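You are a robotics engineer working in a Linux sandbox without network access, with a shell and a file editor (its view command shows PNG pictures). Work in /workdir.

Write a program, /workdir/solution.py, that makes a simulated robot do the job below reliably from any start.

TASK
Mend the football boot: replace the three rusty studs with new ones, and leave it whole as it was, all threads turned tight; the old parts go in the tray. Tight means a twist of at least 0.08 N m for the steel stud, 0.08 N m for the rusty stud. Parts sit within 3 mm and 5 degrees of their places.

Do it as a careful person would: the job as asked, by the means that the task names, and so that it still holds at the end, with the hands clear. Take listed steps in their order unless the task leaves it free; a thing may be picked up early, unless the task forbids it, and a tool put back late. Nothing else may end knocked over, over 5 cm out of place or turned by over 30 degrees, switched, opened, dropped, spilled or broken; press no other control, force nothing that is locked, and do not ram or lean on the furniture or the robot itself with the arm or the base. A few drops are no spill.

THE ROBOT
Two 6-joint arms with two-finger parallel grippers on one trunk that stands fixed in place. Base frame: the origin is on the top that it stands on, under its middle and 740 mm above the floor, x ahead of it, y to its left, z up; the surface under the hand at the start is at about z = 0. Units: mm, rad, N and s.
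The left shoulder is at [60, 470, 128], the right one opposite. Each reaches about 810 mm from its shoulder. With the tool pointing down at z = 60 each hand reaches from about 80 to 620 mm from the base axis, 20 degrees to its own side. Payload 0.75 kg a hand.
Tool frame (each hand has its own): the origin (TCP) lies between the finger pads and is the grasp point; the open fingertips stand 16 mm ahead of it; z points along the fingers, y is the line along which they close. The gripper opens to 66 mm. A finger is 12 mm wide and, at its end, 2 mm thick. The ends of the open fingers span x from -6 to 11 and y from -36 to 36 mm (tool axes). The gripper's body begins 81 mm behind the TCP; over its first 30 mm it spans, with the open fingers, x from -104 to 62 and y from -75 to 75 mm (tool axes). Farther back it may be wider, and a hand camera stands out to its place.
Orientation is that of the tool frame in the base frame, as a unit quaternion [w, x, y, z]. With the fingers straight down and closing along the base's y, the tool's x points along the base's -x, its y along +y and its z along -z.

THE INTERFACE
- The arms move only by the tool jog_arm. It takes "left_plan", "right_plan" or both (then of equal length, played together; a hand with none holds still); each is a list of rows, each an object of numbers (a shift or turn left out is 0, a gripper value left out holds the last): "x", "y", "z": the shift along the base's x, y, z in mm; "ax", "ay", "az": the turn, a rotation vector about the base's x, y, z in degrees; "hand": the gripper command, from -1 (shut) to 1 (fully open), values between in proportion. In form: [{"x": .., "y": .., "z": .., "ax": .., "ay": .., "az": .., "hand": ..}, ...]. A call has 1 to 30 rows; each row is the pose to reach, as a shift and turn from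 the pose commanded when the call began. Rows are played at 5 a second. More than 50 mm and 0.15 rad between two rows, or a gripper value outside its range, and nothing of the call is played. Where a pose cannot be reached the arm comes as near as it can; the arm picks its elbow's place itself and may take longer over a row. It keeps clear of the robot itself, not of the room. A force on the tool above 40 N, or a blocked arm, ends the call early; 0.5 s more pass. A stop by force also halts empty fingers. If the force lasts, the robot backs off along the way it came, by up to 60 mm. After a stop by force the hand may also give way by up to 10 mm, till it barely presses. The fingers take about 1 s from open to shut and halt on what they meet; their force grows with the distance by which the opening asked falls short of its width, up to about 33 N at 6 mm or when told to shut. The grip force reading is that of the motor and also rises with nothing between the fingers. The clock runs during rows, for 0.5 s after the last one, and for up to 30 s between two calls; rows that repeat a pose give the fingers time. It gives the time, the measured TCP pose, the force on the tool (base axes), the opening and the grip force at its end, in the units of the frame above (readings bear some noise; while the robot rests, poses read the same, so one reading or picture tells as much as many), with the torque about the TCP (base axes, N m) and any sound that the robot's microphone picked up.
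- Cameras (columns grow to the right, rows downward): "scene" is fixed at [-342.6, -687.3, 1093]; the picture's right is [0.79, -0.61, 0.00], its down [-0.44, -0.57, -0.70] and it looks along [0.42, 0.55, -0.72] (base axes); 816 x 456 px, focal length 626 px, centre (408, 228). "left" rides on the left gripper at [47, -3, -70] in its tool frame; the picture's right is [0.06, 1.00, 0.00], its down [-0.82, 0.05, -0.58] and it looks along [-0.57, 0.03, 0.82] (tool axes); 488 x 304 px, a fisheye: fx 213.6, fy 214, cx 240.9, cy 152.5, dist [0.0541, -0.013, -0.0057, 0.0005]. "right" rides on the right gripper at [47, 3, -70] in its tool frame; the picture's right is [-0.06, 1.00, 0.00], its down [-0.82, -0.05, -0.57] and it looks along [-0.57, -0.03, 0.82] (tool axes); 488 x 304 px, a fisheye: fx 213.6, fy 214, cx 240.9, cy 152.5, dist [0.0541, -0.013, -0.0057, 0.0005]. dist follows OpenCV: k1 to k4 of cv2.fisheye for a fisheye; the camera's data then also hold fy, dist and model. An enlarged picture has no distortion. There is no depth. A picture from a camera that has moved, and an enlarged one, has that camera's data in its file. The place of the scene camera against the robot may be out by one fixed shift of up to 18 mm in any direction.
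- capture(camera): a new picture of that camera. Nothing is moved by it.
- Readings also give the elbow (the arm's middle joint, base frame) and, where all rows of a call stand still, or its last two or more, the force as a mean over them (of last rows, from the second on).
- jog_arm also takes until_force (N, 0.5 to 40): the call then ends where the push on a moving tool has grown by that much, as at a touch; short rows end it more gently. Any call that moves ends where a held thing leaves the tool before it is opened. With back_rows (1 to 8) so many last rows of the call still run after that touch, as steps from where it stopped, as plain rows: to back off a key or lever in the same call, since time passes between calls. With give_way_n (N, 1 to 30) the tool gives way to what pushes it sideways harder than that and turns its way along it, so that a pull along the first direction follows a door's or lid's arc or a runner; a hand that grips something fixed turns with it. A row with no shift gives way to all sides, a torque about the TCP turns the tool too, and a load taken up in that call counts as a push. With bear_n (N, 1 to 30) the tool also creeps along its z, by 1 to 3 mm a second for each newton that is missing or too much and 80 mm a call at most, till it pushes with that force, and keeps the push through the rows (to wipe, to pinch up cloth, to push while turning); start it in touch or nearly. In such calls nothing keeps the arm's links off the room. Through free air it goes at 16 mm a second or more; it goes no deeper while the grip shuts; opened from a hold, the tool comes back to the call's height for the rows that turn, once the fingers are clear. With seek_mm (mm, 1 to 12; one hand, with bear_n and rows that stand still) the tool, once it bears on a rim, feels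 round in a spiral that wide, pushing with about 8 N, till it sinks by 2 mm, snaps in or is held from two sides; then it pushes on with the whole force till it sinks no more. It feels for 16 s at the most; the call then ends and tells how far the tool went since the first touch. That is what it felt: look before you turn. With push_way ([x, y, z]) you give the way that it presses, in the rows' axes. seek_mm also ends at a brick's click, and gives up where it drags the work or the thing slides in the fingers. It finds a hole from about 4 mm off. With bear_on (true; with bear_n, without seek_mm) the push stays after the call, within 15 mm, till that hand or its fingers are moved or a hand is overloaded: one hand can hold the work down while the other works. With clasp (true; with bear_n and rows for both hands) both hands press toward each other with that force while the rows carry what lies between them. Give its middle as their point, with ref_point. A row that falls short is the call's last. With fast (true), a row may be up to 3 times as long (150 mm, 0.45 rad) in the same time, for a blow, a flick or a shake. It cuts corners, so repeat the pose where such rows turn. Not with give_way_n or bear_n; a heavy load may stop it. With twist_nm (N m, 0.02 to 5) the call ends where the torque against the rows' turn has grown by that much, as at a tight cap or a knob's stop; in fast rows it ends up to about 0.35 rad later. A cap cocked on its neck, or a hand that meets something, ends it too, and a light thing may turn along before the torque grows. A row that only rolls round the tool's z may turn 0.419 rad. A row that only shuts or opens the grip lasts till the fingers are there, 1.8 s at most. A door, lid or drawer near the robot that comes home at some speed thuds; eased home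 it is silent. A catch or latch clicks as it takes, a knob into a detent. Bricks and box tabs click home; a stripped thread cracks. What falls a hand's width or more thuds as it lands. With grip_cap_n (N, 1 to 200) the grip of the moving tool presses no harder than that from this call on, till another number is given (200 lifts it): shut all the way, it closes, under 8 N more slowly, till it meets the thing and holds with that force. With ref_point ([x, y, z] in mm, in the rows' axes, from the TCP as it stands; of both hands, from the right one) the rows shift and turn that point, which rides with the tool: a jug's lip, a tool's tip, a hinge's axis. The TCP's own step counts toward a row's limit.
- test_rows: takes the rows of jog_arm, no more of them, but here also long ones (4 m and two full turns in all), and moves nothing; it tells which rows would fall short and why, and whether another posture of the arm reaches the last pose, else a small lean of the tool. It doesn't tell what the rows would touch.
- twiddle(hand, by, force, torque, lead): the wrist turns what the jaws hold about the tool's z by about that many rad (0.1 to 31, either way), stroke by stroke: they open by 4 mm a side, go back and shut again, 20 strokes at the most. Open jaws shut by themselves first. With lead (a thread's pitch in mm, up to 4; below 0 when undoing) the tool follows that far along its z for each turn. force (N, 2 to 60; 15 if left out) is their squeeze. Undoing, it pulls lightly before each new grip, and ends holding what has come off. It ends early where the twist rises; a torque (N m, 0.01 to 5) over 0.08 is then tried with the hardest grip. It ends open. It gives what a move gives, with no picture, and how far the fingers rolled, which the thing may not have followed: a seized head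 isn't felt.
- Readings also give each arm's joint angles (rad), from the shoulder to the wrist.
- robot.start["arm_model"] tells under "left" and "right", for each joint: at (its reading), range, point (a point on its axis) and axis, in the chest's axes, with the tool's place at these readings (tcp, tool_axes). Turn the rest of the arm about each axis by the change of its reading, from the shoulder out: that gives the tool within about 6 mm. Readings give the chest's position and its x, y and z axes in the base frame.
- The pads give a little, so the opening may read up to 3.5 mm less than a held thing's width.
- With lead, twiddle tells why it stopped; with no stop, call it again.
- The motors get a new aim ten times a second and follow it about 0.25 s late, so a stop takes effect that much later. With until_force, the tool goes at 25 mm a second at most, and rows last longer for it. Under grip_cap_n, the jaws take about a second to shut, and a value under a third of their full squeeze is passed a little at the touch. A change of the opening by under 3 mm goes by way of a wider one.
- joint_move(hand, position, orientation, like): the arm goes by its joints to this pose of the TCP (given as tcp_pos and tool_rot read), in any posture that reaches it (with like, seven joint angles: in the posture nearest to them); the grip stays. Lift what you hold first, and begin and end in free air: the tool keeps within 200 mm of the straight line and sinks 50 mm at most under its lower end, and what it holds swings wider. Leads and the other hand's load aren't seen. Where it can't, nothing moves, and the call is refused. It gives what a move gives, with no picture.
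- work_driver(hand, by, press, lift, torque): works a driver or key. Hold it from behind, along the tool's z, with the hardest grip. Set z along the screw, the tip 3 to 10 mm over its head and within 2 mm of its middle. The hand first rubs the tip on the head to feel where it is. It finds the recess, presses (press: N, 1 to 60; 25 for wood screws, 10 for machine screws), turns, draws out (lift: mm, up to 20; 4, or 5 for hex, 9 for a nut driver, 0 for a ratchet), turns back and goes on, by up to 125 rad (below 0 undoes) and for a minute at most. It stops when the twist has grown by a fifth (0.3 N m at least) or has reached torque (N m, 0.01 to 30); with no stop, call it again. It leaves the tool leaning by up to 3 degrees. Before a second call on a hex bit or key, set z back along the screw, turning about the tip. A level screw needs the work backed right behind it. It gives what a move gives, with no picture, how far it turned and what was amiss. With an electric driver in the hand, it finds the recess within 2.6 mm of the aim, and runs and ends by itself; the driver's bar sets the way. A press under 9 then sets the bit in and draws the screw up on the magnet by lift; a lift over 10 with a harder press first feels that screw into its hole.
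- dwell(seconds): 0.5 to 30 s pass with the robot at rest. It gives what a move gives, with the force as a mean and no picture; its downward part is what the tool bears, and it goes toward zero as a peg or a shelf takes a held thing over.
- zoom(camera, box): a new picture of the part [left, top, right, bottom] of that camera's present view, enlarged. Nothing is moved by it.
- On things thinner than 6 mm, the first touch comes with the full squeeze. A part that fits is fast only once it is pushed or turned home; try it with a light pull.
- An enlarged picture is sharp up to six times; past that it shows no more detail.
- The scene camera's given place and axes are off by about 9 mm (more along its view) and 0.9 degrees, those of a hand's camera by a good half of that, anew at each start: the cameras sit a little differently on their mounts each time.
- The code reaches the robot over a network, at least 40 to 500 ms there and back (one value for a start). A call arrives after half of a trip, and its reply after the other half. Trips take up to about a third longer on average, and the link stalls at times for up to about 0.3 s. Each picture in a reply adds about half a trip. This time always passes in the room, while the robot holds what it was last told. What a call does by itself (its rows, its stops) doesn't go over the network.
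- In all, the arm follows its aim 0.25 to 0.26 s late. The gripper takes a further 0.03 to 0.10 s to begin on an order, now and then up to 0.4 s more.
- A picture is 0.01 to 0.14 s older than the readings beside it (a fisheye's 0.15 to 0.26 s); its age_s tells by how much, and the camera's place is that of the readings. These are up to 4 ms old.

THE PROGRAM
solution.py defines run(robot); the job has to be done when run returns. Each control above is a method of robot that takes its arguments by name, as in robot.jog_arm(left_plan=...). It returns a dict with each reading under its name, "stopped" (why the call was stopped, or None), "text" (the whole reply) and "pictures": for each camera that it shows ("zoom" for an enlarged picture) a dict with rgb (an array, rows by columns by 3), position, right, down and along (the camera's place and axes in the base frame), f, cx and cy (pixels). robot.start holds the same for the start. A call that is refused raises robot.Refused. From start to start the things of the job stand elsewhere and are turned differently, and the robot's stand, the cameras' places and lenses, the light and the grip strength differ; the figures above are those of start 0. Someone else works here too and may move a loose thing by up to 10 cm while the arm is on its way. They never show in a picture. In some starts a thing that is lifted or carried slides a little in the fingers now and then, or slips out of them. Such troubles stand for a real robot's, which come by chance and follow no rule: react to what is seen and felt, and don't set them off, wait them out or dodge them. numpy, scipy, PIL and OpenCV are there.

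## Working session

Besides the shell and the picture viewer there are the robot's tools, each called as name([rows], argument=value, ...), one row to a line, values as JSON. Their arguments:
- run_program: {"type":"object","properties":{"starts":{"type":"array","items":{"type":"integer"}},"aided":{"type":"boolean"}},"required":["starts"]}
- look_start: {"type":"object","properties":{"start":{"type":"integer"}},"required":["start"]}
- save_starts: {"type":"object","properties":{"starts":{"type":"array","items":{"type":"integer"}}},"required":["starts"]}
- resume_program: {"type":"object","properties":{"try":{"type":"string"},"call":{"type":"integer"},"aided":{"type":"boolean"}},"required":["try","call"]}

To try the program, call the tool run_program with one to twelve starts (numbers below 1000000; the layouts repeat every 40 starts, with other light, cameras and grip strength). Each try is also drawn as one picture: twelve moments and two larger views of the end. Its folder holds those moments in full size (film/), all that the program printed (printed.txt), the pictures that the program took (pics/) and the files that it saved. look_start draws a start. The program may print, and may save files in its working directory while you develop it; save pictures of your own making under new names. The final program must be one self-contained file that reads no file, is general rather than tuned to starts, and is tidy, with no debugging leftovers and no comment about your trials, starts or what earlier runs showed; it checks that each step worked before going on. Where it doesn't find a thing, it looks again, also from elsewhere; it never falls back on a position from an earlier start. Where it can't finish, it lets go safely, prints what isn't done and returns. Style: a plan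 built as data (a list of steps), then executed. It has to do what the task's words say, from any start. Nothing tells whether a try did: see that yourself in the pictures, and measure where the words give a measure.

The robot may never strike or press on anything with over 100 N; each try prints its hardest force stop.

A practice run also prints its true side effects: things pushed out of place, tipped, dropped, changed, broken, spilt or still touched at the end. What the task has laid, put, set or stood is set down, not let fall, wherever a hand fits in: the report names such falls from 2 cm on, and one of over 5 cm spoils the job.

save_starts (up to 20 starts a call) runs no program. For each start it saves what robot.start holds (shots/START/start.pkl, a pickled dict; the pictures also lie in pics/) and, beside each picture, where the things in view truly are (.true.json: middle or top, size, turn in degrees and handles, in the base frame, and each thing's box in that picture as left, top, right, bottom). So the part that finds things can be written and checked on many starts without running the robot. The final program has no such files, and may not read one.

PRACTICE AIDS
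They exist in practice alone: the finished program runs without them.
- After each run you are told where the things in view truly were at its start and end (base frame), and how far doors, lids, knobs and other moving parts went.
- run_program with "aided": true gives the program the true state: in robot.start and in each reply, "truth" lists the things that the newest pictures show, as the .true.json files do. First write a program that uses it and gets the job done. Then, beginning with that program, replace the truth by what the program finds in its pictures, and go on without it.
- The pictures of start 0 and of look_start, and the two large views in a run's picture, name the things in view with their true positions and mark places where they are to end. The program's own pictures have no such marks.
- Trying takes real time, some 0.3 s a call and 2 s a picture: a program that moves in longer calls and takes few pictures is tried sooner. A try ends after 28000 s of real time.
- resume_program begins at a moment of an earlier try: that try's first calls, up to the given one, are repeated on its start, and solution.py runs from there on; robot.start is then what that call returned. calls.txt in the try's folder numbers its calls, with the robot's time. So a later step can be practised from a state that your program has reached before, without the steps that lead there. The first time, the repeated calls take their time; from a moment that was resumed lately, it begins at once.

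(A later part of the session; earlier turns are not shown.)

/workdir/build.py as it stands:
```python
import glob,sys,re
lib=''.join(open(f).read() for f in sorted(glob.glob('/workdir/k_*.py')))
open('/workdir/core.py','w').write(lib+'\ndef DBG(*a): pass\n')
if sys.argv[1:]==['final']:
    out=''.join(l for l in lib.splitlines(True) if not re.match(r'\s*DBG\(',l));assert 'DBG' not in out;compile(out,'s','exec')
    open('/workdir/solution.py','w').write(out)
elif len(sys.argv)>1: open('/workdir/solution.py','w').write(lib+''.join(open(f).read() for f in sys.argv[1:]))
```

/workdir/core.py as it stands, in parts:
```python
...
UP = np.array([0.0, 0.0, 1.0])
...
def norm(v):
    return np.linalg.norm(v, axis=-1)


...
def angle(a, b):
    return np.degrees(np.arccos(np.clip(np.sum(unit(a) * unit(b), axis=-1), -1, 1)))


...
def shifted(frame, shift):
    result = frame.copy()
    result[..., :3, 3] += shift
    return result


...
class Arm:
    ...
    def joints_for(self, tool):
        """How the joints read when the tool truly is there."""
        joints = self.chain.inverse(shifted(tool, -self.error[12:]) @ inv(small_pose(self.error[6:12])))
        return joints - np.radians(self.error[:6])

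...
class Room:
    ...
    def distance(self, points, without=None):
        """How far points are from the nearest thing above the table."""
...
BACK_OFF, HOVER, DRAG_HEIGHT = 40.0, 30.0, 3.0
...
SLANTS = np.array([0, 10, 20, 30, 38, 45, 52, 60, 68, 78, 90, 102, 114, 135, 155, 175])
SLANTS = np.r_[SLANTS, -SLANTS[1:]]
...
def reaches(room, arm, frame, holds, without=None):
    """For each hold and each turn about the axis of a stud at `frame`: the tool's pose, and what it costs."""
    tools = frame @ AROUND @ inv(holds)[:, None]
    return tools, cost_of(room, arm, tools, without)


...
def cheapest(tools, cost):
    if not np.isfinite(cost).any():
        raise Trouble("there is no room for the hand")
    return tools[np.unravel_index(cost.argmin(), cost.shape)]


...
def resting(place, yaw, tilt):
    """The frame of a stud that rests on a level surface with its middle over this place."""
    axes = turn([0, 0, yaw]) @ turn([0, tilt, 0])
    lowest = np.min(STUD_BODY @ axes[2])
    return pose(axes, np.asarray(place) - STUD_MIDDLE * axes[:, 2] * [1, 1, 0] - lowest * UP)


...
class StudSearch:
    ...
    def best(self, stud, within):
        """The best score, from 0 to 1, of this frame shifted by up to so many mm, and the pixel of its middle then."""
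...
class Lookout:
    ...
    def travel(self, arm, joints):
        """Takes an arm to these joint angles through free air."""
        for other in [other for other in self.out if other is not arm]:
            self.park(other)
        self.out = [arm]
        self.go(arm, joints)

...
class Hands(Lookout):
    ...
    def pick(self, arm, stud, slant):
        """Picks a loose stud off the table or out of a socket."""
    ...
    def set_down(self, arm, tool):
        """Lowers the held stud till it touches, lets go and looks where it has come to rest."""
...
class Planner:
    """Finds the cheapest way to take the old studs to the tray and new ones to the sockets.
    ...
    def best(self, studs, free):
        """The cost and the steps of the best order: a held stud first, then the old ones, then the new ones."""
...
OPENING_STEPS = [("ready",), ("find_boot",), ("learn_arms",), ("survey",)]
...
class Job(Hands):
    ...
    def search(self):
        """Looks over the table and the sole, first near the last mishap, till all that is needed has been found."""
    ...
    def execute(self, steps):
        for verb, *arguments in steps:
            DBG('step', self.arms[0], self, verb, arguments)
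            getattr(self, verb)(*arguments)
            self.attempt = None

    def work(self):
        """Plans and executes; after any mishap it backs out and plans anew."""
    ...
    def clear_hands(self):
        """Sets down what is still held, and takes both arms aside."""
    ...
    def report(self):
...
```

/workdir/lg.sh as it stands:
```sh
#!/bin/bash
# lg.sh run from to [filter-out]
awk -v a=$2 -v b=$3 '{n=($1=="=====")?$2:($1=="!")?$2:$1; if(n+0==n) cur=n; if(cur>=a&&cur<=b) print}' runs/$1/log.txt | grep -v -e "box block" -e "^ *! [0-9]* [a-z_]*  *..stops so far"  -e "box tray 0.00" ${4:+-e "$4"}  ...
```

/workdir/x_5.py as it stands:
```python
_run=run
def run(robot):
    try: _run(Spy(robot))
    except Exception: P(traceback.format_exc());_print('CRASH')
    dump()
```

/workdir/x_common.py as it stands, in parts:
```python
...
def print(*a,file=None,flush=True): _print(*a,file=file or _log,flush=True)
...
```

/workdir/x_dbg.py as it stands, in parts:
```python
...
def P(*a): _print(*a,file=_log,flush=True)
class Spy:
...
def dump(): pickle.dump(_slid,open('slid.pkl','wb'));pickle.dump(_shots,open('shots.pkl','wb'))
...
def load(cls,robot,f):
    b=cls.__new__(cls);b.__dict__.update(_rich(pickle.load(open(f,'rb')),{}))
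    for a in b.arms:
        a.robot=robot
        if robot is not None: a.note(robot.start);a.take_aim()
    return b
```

```bash
cd /workdir && grep -e ===== -e TROUBLE -e ' plan ' runs/042_start82/log.txt | cut -c1-200; W=190 ./lg.sh 042_start82 55 200 "fix #"
```

```text
2 t723 r plan screw_in r 1
===== 2 t723 r step screw_in r 1
11 t766 r TROUBLE the fingers missed the stud
41 t794 r plan pick r [ 79. -93.   9.] -90
===== 41 t794 r step pick r [ 79. -93.   9.] -90
56 t842 r plan lay_aside r
===== 56 t842 r step lay_aside r
69 t869 r plan pick r [ 370. -102.   10.] -78; put_in r 2; screw_in l 2
===== 69 t869 r step pick r [ 370. -102.   10.] -78
===== 82 t908 r step put_in r 2
===== 99 t932 r step screw_in l 2
173 t1047 r plan look_anew [ 138. -319.    8.]
===== 173 t1047 r step look_anew [ 138. -319.    8.]
180 t1075 r plan pick r [ 180. -381.   14.] -20; put_in r 1; screw_in r 1
===== 180 t1075 r step pick r [ 180. -381.   14.] -20
===== 193 t1092 r step put_in r 1
===== 209 t1110 r step screw_in r 1
271 t1210 r plan recount_tray
===== 271 t1210 r step recount_tray
280 t1222 r plan 
===== 280 t1222 r step back_out
===== 281 t1228 r step park r
===== 282 t1228 r step park l
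56 t842 r held #11 0.79 [ 76.2 -92.4 40.4] tilt 89.6 band [ 2. 0.2 11.6] slant -89.9 side -0.3 [('s', [78, -96, 40], 30, 90)]
56 t842 r plan lay_aside r
===== 56 t842 r step lay_aside r
57 t842 r held #12 0.79 [ 76.2 -92.4 40.4] tilt 89.6 band [ 2. 0.2 11.6] slant -89.9 side -0.3 [('s', [78, -95, 42], 30, 90)]
61 t860 r at laid [ 0.5 -0.3 -1.6] w 17.5 F [ 0.1 -0.9 -0.7] Mz 0.00 [('s', [371, -103, 9], 43, 90)]
63 t862 r at released [0. 0. 0.] w 32.4 F [1.3 1.2 0.1] Mz 0.02 [('s', [370, -105, 10], 43, 90)]
68 t869 r wide #13
69 t869 r stud #14 0.95 [ 369.6 -102.1 10.1] tilt 90.0 [('s', [370, -105, 10], 43, 90)]
69 t869 r plan pick r [ 370. -102. 10.] -78; put_in r 2; screw_in l 2
===== 69 t869 r step pick r [ 370. -102. 10.] -78
73 t899 r stud #15 0.95 [ 369.3 -101.5 9.7] tilt 89.9 [('s', [370, -105, 10], 43, 90)]
76 t901 r stud #16 0.95 [ 369.2 -101.6 9.2] tilt 89.9 [('s', [370, -105, 10], 43, 90)]
77 t903 r at eased in [-0.4 0.7 -0.5] w 32.1 F [-0.2 0.8 1.8] Mz 0.04 [('s', [370, -105, 10], 43, 90)]
79 t906 r at pulled [-0.5 -0.1 9. ] w 17.2 F [-0.5 -0.3 -2.1] Mz 0.02 [('s', [369, -105, 19], 43, 90)]
82 t908 r held #17 0.84 [ 368.2 -102.1 39.6] tilt 89.8 band [2.5 0. 9.6] slant -77.9 side 0.1 [('s', [369, -105, 41], 43, 90)]
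===== 82 t908 r step put_in r 2
86 t919 r held #18 0.84 [213.4 -22.1 196.7] tilt 0.6 band [2.4 0.1 9.8] slant -77.9 side 0.1 [('s', [213, -27, 195], -120, 1)]
90 t922 r held #20 0.80 [213.4 -22.7 181.8] tilt 0.9 band [2.4 0. 9.9] slant -77.9 side 0.1 [('s', [213, -26, 182], -120, 1)]
92 t924 r at above [ 0.3 -0.7 -0.2] w 17.2 F [-0.4 0.7 1.1] Mz 0.05 [('s', [213, -26, 173], -120, 1)]
93 t926 r at pressed [ 0.4 0.3 -0.2] w 17.2 F [-0.8 -0.9 3.9] Mz -0.12 [('s', [213, -25, 169], -120, 0)]
96 t928 r yield [0.2 0.1 0.1]
96 t928 r off [ 0.5 0.2 -0.3]
98 t930 r at released [0. 0. 0.] w 32.1 F [ 0. -0.5 -0.8] Mz -0.01 [('s', [213, -25, 169], -120, 0)]
===== 99 t932 r step screw_in l 2
113 t955 l at eased in [ 0.4 0.3 -0.9] w 32.5 F [-0.7 1.7 -1.7] Mz -0.01 [('s', [213, -25, 169], -120, 0)]
161 t1033 l at rolled [ 1.1 -0.5 -0.7] w 17.4 F [ 1.1 -2.8 -0.7] Mz -0.03 [('s', [213, -25, 164], -114, 0)]
167 t1042 l at rolled [3.2 1.4 0.9] w 17.7 F [ 1. 0.1 -0.6] Mz -0.22 [('s', [213, -25, 164], -136, 0)]
173 t1047 l stud #24 0.93 [213.3 -22.6 164.7] tilt 0.3 [('s', [213, -25, 164], -136, 0)]
173 t1047 l height [ 0.1 -0.3 0.3]
173 t1047 r plan look_anew [ 138. -319. 8.]
===== 173 t1047 r step look_anew [ 138. -319. 8.]
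179 t1075 r wide #25
180 t1075 r stud #26 0.95 [ 180.4 -380.7 14.2] tilt 0.0 [('s', [183, -385, 13], 41, 0)]
180 t1075 r plan pick r [ 180. -381. 14.] -20; put_in r 1; screw_in r 1
===== 180 t1075 r step pick r [ 180. -381. 14.] -20
184 t1083 r stud #27 0.92 [ 180. -382.3 13.7] tilt 0.0 [('s', [183, -385, 13], 41, 0)]
187 t1086 r stud #28 0.95 [ 180.1 -382.4 13.4] tilt 0.0 [('s', [183, -385, 13], 41, 0)]
188 t1088 r at eased in [ 0.1 0.4 -0.6] w 31.9 F [0.1 0.7 1.8] Mz -0.00 [('s', [183, -385, 13], 41, 0)]
190 t1090 r at pulled [-1.5 -0.6 7.8] w 17.6 F [ 0.6 -0.2 -2.1] Mz -0.03 [('s', [181, -385, 21], 42, 1)]
193 t1092 r held #29 0.84 [ 178.7 -383.1 42.5] tilt 0.4 band [ 2.3 -0.1 9.5] slant -20.0 side -0.2 [('s', [182, -386, 43], 41, 1)]
===== 193 t1092 r step put_in r 1
196 t1097 r held #30 0.79 [265.2 -78.2 198. ] tilt 0.2 band [ 2.2 -0.1 9.4] slant -20.1 side -0.2 [('s', [266, -81, 198], 51, 0)]
200 t1100 r held #32 0.74 [266.6 -77.4 178.6] tilt 0.6 band [ 2.1 -0.1 9.7] slant -20.0 side -0.2 [('s', [267, -80, 179], 51, 0)]
```

```bash
cd /workdir && cat > x_12.py <<'EOF'
def run(robot):
    robot=Spy(robot)
    try:
        b=Job(robot);b.execute(OPENING_STEPS);b.search();room=b.room;rng=np.random.default_rng(int(room.boot[0,3]*1000))
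        pl=Planner(room,b.arms);best=None
        for stud in pl.loose:
            if angle(stud.frame[:3,2],UP)<80: continue
            c=pl.costs[stud][:,:-1]+np.where(np.abs(SLANTS)>130,-np.abs(SLANTS)/30,np.inf)
            if best is None or c.min()<best[0]: best=(c.min(),stud,*np.unravel_index(c.argmin(),c.shape))
        _,stud,r,col=best;arm=b.arms[r];old=stud.middle
        b.pick(arm,stud,SLANTS[col])
        places=[resting([x,y,0],0,180) for x in range(100,400,30) for y in range(-400,0,30)]
        places=[p for p in places if room.distance(p[None,:3,3]*[1,1,0.5])[0]>25];rng.shuffle(places)
        for p in places:
            T,c=reaches(room,arm,p,arm.hold[None])
            if c.min()<4: break
        tool=cheapest(T,c);b.travel(arm,arm.joints_for(shifted(tool,HOVER*UP)));b.set_down(arm,tool)
        P('SET',[(s.middle,angle(s.frame[:3,2],UP)) for s in room.studs if s.socket is None])
        b.work();b.clear_hands();b.report()
    except Exception: P(traceback.format_exc());_print('CRASH')
    dump()
EOF
python3 build.py x_dbg.py x_12.py; python3 - <<'EOF'
import json,glob
for s in range(40):
    f=glob.glob(f'/workdir/shots/{s}/**/*scene.true.json',recursive=True)[0];d=json.load(open(f)); d=d if isinstance(d,list) else d.get('things',d)
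    L=[(t['centre'],t['tilt']) for t in d if t['name']=='steel stud' and t['tilt']>10]
    if L: print(s,L)
EOF
```

```text
1 [([165.0, -383.0, 10.0], 90)]
5 [([407.0, -385.0, 10.0], 114)]
10 [([95.0, -272.0, 10.0], 114)]
11 [([217.0, -255.0, 9.0], 90)]
15 [([405.0, -252.0, 10.0], 114)]
17 [([185.0, -268.0, 9.0], 90)]
22 [([172.0, 97.0, 10.0], 114)]
23 [([372.0, -417.0, 10.0], 114)]
27 [([428.0, -312.0, 10.0], 114)]
29 [([212.0, -362.0, 9.0], 90)]
31 [([295.0, -110.0, 9.0], 90)]
32 [([407.0, -193.0, 10.0], 114)]
```

run_program(starts=[111,97,103], aided=true)

```text
start 111: the program ran to its end; ended at 128 s after 69 calls; force stops 0; side effects: none; picture: runs/043_start111/film.png
truly, at the start (base frame, mm): steel stud middle [219.0, 160.0, 164.0], turned -90.0 degrees; steel stud middle [143.0, -116.0, 13.0], turned -62.0 degrees; steel stud middle [295.0, -110.0, 9.0], turned -178.0 degrees; steel stud middle [268.0, 25.0, 164.0], turned -90.0 degrees; steel stud middle [218.0, -30.0, 164.0], turned -90.0 degrees; steel stud middle [345.0, 6.0, 13.0], turned 35.0 degrees; rusty stud middle [261.0, 160.0, 164.0], turned -90.0 degrees; rusty stud middle [213.0, 25.0, 164.0], turned -90.0 degrees; rusty stud middle [267.0, -30.0, 164.0], turned -90.0 degrees; scrap tray top [355.0, 321.0, 4.0], turned -68.0 degrees; tray middle [355.0, 321.0, 14.0], turned -68.0 degrees; leaflet middle [496.0, -95.0, 133.0], turned -83.0 degrees
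truly, at the end (base frame, mm): steel stud middle [219.0, 160.0, 164.0], turned -90.0 degrees; steel stud middle [143.0, -116.0, 13.0], turned -62.0 degrees; steel stud middle [295.0, -110.0, 9.0], turned -178.0 degrees; steel stud middle [268.0, 25.0, 164.0], turned -90.0 degrees; steel stud middle [218.0, -30.0, 164.0], turned -90.0 degrees; steel stud middle [345.0, 6.0, 13.0], turned 35.0 degrees; rusty stud middle [261.0, 160.0, 164.0], turned -90.0 degrees; rusty stud middle [213.0, 25.0, 164.0], turned -90.0 degrees; rusty stud middle [267.0, -30.0, 164.0], turned -90.0 degrees; scrap tray top [355.0, 321.0, 4.0], turned -68.0 degrees; tray middle [355.0, 321.0, 14.0], turned -68.0 degrees
CRASH

start 97: the program ran to its end; ended at 1347 s after 710 calls; force stops 1, the hardest at 40 N; side effects: none; picture: runs/043_start97/film.png
truly, at the start (base frame, mm): steel stud middle [269.0, 110.0, 164.0], turned -90.0 degrees; steel stud middle [222.0, -238.0, 13.0], turned -12.0 degrees; steel stud middle [318.0, -25.0, 164.0], turned -90.0 degrees; steel stud middle [268.0, -80.0, 164.0], turned -90.0 degrees; steel stud middle [185.0, -268.0, 9.0], turned 87.0 degrees; rusty stud middle [311.0, 110.0, 164.0], turned -90.0 degrees; rusty stud middle [263.0, -25.0, 164.0], turned -90.0 degrees; rusty stud middle [317.0, -80.0, 164.0], turned -90.0 degrees; scrap tray top [292.0, 309.0, 4.0], turned -125.0 degrees; tray middle [292.0, 309.0, 14.0], turned -125.0 degrees; leaflet middle [578.0, -256.0, 133.0], turned -91.0 degrees
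truly, at the end (base frame, mm): steel stud middle [269.0, 110.0, 164.0], turned -90.0 degrees; steel stud middle [317.0, -80.0, 164.0], turned -145.0 degrees; steel stud middle [263.0, -25.0, 164.0], turned -39.0 degrees; steel stud middle [318.0, -25.0, 164.0], turned -90.0 degrees; steel stud middle [268.0, -80.0, 164.0], turned -90.0 degrees; steel stud middle [311.0, 110.0, 164.0], turned -155.0 degrees; rusty stud middle [315.0, 314.0, 17.0], turned -145.0 degrees; rusty stud middle [273.0, 308.0, 14.0], turned 95.0 degrees; rusty stud middle [263.0, 270.0, 14.0], turned -36.0 degrees; scrap tray top [292.0, 309.0, 4.0], turned -125.0 degrees; tray middle [292.0, 309.0, 14.0], turned -125.0 degrees; leaflet middle [578.0, -256.0, 133.0], turned -91.0 degrees
Done: the new studs are tight, the old ones in the tray

start 103: the program ran to its end; ended at 1066 s after 628 calls; force stops 0; side effects: none; picture: runs/043_start103/film.png
truly, at the start (base frame, mm): steel stud middle [269.0, 60.0, 164.0], turned -90.0 degrees; steel stud middle [194.0, -224.0, 13.0], turned 20.0 degrees; steel stud middle [234.0, -283.0, 13.0], turned -36.0 degrees; steel stud middle [318.0, -75.0, 164.0], turned -90.0 degrees; steel stud middle [268.0, -130.0, 164.0], turned -90.0 degrees; steel stud middle [372.0, -417.0, 10.0], turned -1.0 degrees; rusty stud middle [311.0, 60.0, 164.0], turned -90.0 degrees; rusty stud middle [263.0, -75.0, 164.0], turned -90.0 degrees; rusty stud middle [317.0, -130.0, 164.0], turned -90.0 degrees; scrap tray top [151.0, 25.0, 4.0], turned 108.0 degrees; leaflet middle [574.0, -300.0, 133.0], turned -82.0 degrees
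truly, at the end (base frame, mm): steel stud middle [269.0, 60.0, 164.0], turned -90.0 degrees; steel stud middle [317.0, -130.0, 164.0], turned 6.0 degrees; steel stud middle [263.0, -75.0, 164.0], turned -126.0 degrees; steel stud middle [318.0, -75.0, 164.0], turned -90.0 degrees; steel stud middle [268.0, -130.0, 164.0], turned -90.0 degrees; steel stud middle [311.0, 60.0, 164.0], turned -162.0 degrees; rusty stud middle [163.0, -5.0, 17.0], turned -167.0 degrees; rusty stud middle [139.0, 53.0, 17.0], turned -134.0 degrees; rusty stud middle [152.0, 24.0, 17.0], turned 0.0 degrees; scrap tray top [151.0, 26.0, 4.0], turned 108.0 degrees; leaflet middle [574.0, -300.0, 133.0], turned -82.0 degrees
Done: the new studs are tight, the old ones in the tray
```

```bash
cd /workdir && tail -14 runs/043_start111/log.txt | cut -c1-160; for s in 97 103; do echo "--- $s"; grep -e ===== -e TROUBLE -e SET -e '   !' -e ", 180)" runs/043_start$s/log.txt | cut -c1-170; done
```

```text
66 t121 r stud #19 0.61 [ 292.8 -117.5   12.6] tilt 38.0 [('s', [295.0, -110.0, 9.0], -178.0, 90)]
69 t127 r wide #20
69 t127 r box tray 0.00 False
69 t127 r box block 0.86 [ 256.2 -212.8    2.1]
Traceback (most recent call last):
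  File "solution.py", line 2279, in run
    b.pick(arm,stud,SLANTS[col])
    ~~~~~~^^^^^^^^^^^^^^^^^^^^^^
  File "solution.py", line 1740, in pick
    tool = cheapest(*reaches(self.room, arm, stud.frame, hold_at(slant)[None], stud))
  File "solution.py", line 1028, in cheapest
    raise Trouble("there is no room for the hand")
<run_path>.Trouble: there is no room for the hand

--- 97
===== 0 t0 r step ready
===== 10 t16 r step find_boot
===== 14 t26 r step learn_arms
===== 42 t88 r step survey
94 t190 r at released [0. 0. 0.] q7 -2.71 w 32.3 F [ 1.1 -0.4 -0.4] Mz 0.04 [('s', [255.0, -398.0, 13.0], 66.0, 180)]
100 t199 r stud #26 0.83 [ 248.8 -399.5    8.9] tilt 180.0 [('s', [255.0, -398.0, 13.0], 66.0, 180)]
SET [(array([369. , -59.5,  14.9]), np.float64(0.03699643462988683)), (array([ 215.8, -238.9,   13.4]), np.float64(0.025696990247764534)), (array([ 248.8, -399.5,    8.9]
===== 100 t199 r step unscrew r 2
===== 137 t307 r step put_in r 2
===== 154 t330 r step pick l [260. -26. 169.] -10
===== 171 t360 r step lay_in_tray l
===== 189 t388 r step unscrew l 5
===== 242 t495 r step lay_in_tray l
===== 263 t525 r step unscrew r 1
===== 318 t634 r step put_in r 2
===== 335 t662 r step pick l [260. -26. 169.] -10
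===== 354 t694 r step lay_in_tray l
===== 376 t726 r step pick r [369. -59.  15.] -30
===== 392 t757 r step put_in r 1
   ! 404 jog_arm stopped in row 1 (right hand): the force on the tool passed its limit at 40 N (the readings are from after the stop); the commanded pose is now the measu
===== 412 t789 r step screw_in r 1
===== 472 t901 r step pick r [ 216. -239.   13.] 0
===== 486 t924 r step put_in r 2
===== 502 t946 r step screw_in r 2
===== 566 t1066 r step pick r [ 249. -399.    9.] 175
571 t1097 r stud #88 0.88 [ 248.7 -399.5   12.6] tilt 180.0 [('s', [255.0, -398.0, 13.0], 66.0, 180)]
574 t1101 r stud #89 0.88 [ 248.6 -399.5   13.4] tilt 180.0 [('s', [255.0, -398.0, 13.0], 66.0, 180)]
577 t1106 r at eased in [-0.7  0.1 -0.6] q7 0.57 w 32.7 F [-0.2  0.3  0.1] Mz -0.00 [('s', [255.0, -398.0, 13.0], 66.0, 180)]
579 t1109 r at pulled [-0.  -0.1  8.2] q7 0.57 w 17.4 F [ 0.3 -0.2 -2. ] Mz 0.02 [('s', [255.0, -398.0, 21.0], 66.0, 180)]
582 t1112 r held #90 0.85 [ 248.5 -399.7   42.2] tilt 179.8 band [ 2.3 -0.  10.3] slant 175.2 side -0.3 [('s', [255.0, -398.0, 42.0], 66.0, 180)]
===== 582 t1112 r step lay_aside r
583 t1112 r held #91 0.86 [ 248.5 -399.8   42.2] tilt 179.8 band [ 2.3 -0.1 10.3] slant 175.2 side -0.3 [('s', [255.0, -398.0, 43.0], 66.0, 180)]
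===== 596 t1142 r step pick r [ 128. -203.   10.] -68
===== 610 t1170 r step put_in r 5
===== 630 t1199 r step screw_in l 5
===== 700 t1327 r step recount_tray
===== 707 t1336 r step back_out
===== 708 t1343 r step park r
===== 709 t1344 r step park l
--- 103
===== 0 t0 r step ready
===== 10 t10 r step find_boot
===== 14 t19 r step learn_arms
===== 42 t76 r step survey
89 t154 r at released [0. 0. 0.] q7 -2.39 w 32.5 F [-0.1  0.6 -0.6] Mz 0.03 [('s', [341.0, -163.0, 13.0], 80.0, 180)]
96 t164 r stud #24 0.85 [ 341.4 -160.8   12.3] tilt 180.0 [('s', [341.0, -163.0, 13.0], 80.0, 180)]
SET [(array([ 196.6, -223. ,   13.1]), np.float64(0.01727532600395867)), (array([ 236.6, -281.8,   13.1]), np.float64(0.031720513367635685)), (array([ 341.4, -160.8,   12
===== 96 t164 r step unscrew r 1
===== 139 t268 r step lay_in_tray r
===== 157 t289 r step unscrew r 2
===== 201 t378 r step lay_in_tray r
===== 221 t403 r step unscrew l 5
===== 267 t495 r step lay_in_tray l
===== 290 t523 r step pick r [ 197. -223.   13.] 0
===== 306 t549 r step put_in r 1
===== 323 t569 r step screw_in r 1
===== 385 t671 r step pick r [ 237. -282.   13.] 10
===== 399 t690 r step put_in r 2
===== 415 t709 r step screw_in r 2
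===== 479 t816 r step pick r [ 341. -161.   12.] 135
484 t847 r stud #73 0.91 [ 340.2 -161.4   11.8] tilt 179.9 [('s', [341.0, -163.0, 13.0], 80.0, 180)]
487 t849 r stud #74 0.91 [ 340.4 -161.5   11.8] tilt 179.9 [('s', [341.0, -163.0, 13.0], 80.0, 180)]
494 t857 r at eased in [ 0.5  0.1 -0.4] q7 0.95 w 32.5 F [ 0.4 -0.7  0.2] Mz -0.01 [('s', [341.0, -163.0, 13.0], 80.0, 180)]
496 t860 r at pulled [-0.7 -0.4  8.5] q7 0.97 w 17.5 F [-0.2  0.6 -2.6] Mz -0.03 [('s', [340.0, -163.0, 21.0], 80.0, 180)]
499 t862 r held #75 0.85 [ 339.5 -162.    41. ] tilt 179.6 band [ 3.7 -0.1 11.6] slant 135.4 side -0.1 [('s', [341.0, -164.0, 44.0], 81.0, 180)]
===== 499 t862 r step lay_aside r
500 t862 r held #76 0.87 [ 339.5 -162.    41.1] tilt 179.6 band [ 3.7 -0.1 11.5] slant 135.3 side -0.1 [('s', [341.0, -164.0, 44.0], 81.0, 180)]
===== 512 t885 r step pick r [ 162. -245.   10.] -68
===== 528 t911 r step put_in r 5
===== 548 t936 r step screw_in l 5
===== 618 t1047 r step recount_tray
===== 625 t1054 r step back_out
===== 626 t1060 r step park r
===== 627 t1061 r step park l
```

```bash
cd /workdir && W=260 ./lg.sh 043_start97 388 414; grep '   !' runs/043_start97/log.txt; sed -n 398,408p runs/043_start97/calls.txt; W=200 ./lg.sh 043_start111 55 70
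```

```text
389 t754 r at pulled [ 0.3 -0.3 8.2] w 17.5 F [ 0.4 0.4 -2.4] Mz -0.02 [('s', [372, -56, 21], 8, 0)]
392 t757 r held #70 0.85 [371.6 -59.8 43.8] tilt 0.4 band [ 2.4 -0. 10.7] slant -29.7 side -0.3 [('s', [373, -56, 43], 8, 0)]
===== 392 t757 r step put_in r 1
396 t768 r held #71 0.80 [312.8 -81. 197.3] tilt 0.2 band [ 2.4 -0. 10.7] slant -29.7 side -0.3 [('s', [317, -79, 198], -135, 0)]
397 t768 r fix #72 0.88 [ 0.4 -0.1 0.4 -0. 0.1 0.1]
400 t772 r held #73 0.80 [313.1 -82.1 181. ] tilt 0.1 band [ 2.4 -0. 10.7] slant -29.7 side -0.3 [('s', [317, -80, 181], -135, 0)]
401 t772 r fix #74 0.83 [ 0.1 0.3 -0.3 -0.2 0.2 -0.1]
 ! 404 jog_arm stopped in row 1 (right hand): the force on the tool passed its limit at 40 N (the readings are from after the stop); the commanded pose is now the measured one []
405 t779 r at above [-1.1 -0.2 -2.5] w 17.3 F [ 1.4 0.7 -0.4] Mz 0.02 [('s', [316, -80, 171], -132, 0)]
406 t781 r at pressed [-0.8 -0.1 -0.5] w 17.3 F [-2. -2.2 6.9] Mz -0.02 [('s', [317, -80, 169], -129, 0)]
409 t784 r yield [0.3 0.2 0. ]
409 t784 r off [-1. 0.1 -0.6]
411 t787 r at released [0. 0. 0.] w 32.5 F [ 0.8 0.8 -0.3] Mz 0.01 [('s', [317, -80, 169], -128, 0)]
===== 412 t789 r step screw_in r 1
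   ! 404 jog_arm stopped in row 1 (right hand): the force on the tool passed its limit at 40 N (the readings are from after the stop); the commanded pose is now the measured one []
398 771.0 s jog_arm
399 772.4 s dwell
400 772.8 s zoom
401 773.5 s zoom
402 775.5 s jog_arm
403 776.7 s jog_arm
404 778.2 s jog_arm
405 779.3 s joint_move
406 781.0 s jog_arm
407 782.2 s jog_arm
408 783.3 s jog_arm
56 t103 r stud #15 0.56 [342.2 247.7 9.3] tilt 90.0 []
59 t112 r wide #16
62 t117 r wide #17
65 t121 r wide #18
66 t121 r stud #19 0.61 [ 292.8 -117.5 12.6] tilt 38.0 [('s', [295, -110, 9], -178, 90)]
69 t127 r wide #20
Traceback (most recent call last):
 File "solution.py", line 2279, in run
 b.pick(arm,stud,SLANTS[col])
 ~~~~~~^^^^^^^^^^^^^^^^^^^^^^
 File "solution.py", line 1740, in pick
 tool = cheapest(*reaches(self.room, arm, stud.frame, hold_at(slant)[None], stud))
 File "solution.py", line 1028, in cheapest
 raise Trouble("there is no room for the hand")
<run_path>.Trouble: there is no room for the hand
```

```bash
cd /workdir && python3 - <<'EOF'
import glob,re,numpy as np
A=[];O=[];N=[];Y=[]
for f in sorted(glob.glob('runs/039*/log.txt')+glob.glob('runs/04*/log.txt')):
    last=None
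    for l in open(f):
        v=lambda s:[float(x) for x in re.search(r'\[(.*?)\]',s).group(1).split()]
        if ' fix #' in l: last=int(l.split()[0])
        if 'at above' in l: A.append(v(l));N.append(int(l.split()[0])-last-1)
        if re.search(r' [lr] off ',l): O.append(v(l))
        if re.search(r' [lr] yield ',l): Y.append(np.linalg.norm(v(l)))
A,O,N,Y=map(np.array,(A,O,N,Y));np.set_printoptions(precision=2,suppress=True)
print(len(A),'settle rounds',np.bincount(N));print('above xy',np.percentile(np.linalg.norm(A[:,:2],axis=1),[50,90,97,100]),'z',np.percentile(A[:,2],[0,3,10,50,90,100]))
print('off',np.percentile(np.linalg.norm(O[:,:2],axis=1),[50,90,97,100]),'yield',np.percentile(Y,[50,90,97,100]),(Y>1.8).sum())
EOF
grep -h "force on the tool passed" -B3 -A2 runs/038*/log.txt | cut -c1-170
```

```text
108 settle rounds [30 26 12 15 23  0  0  1  1]
above xy [0.51 0.93 1.27 1.91] z [-2.9  -2.36 -0.8  -0.2   0.63  5.1 ]
off [0.45 1.03 1.45 6.01] yield [0.3  0.63 1.05 7.45] 2
542 t940 r held #96 0.73 [270.9 -33.8 181.2] tilt 0.2 band [ 1.3 -0.3 12.9] slant -0.5 side -0.6 [('s', [268.0, -29.0, 183.0], 47.0, 1)]
543 t940 r fix #97 0.90 [-0.1 -0.3  0.1 -0.5 -0.3  0.1] [1.23, 1.39, 0.86, 0.65, 0.59, 0.27]
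548 t945 r at above [0.4 0.7 0.5] q7 -2.10 w 17.7 F [1.3 2.3 0.8] Mz 0.01 [('s', [268.0, -29.0, 175.0], 47.0, 1)]
   ! 549 jog_arm stopped in row 4 (right hand): the force on the tool passed its limit at 40 N (the readings are from after the stop); the commanded pose is now the measu
550 t948 r at pressed [ 0.3 -0.   0.1] q7 -2.09 w 17.7 F [-0.2 -0.1 -1.4] Mz -0.01 [('s', [267.0, -30.0, 171.0], 55.0, 0)]
553 t950 r yield [0.4 0.1 0.1]
--
524 t968 r fix #80 0.76 [ 0.   0.2 -0.2 -0.1 -0.2 -0.1] [0.51, 0.45, 0.21, 0.21, 0.24, 0.12]
527 t972 r held #81 0.86 [227.9  22.5 180.6] tilt 0.4 band [ 1.8 -0.1 11.1] slant -0.5 side -0.1 [('s', [217.0, 21.0, 181.0], -50.0, 1)]
528 t972 r fix #82 0.82 [-0.2 -0.1  0.3  0.1 -0.1 -0.1] [0.45, 0.4, 0.24, 0.22, 0.26, 0.14]
   ! 529 jog_arm stopped in row 1 (right hand): the force on the tool passed its limit at 40 N (the readings are from after the stop); the commanded pose is now the measu
534 t980 r at above [-0.4  0.7  2.2] q7 1.18 w 17.4 F [-0.8 -2.7 -2.3] Mz -0.04 [('s', [217.0, 21.0, 175.0], -51.0, 0)]
535 t982 r at pressed [-0.1  0.  -0. ] q7 1.18 w 17.2 F [0.6 2.8 3.9] Mz -0.02 [('s', [217.0, 20.0, 169.0], -50.0, 0)]
--
613 t1108 r held #92 0.72 [316.1 -78.7 179.7] tilt 0.1 band [ 3.1 -0.5 11.4] slant -0.8 side 1.0 [('s', [317.0, -81.0, 180.0], 109.0, 2)]
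614 t1108 r fix #93 0.86 [-0.1 -0.1 -0.1 -0.1  0.1  0. ] [0.8, 0.68, 0.56, 0.26, 0.41, 0.21]
615 t1111 r at above [-0.6 -0.2 -0.2] q7 -2.13 w 17.7 F [3.7 5.  1.5] Mz -0.01 [('s', [317.0, -81.0, 173.0], 109.0, 2)]
   ! 616 jog_arm stopped in row 3 (right hand): the force on the tool passed its limit at 40 N (the readings are from after the stop); the commanded pose is now the measu
617 t1113 r at pressed [-0.5  0.4  1. ] q7 -2.13 w 17.7 F [-0.1  0.6  0.4] Mz -0.01 [('s', [317.0, -80.0, 170.0], 110.0, 1)]
620 t1117 r yield [0.2 0.  0.1]
```

```bash
cd /workdir && python3 build.py final && python3 lint.py && python3 build.py x_dbg.py x_5.py
```

```text
once ['run']
attrs never read set()
undefined set()
2157 lines; long: 0
```

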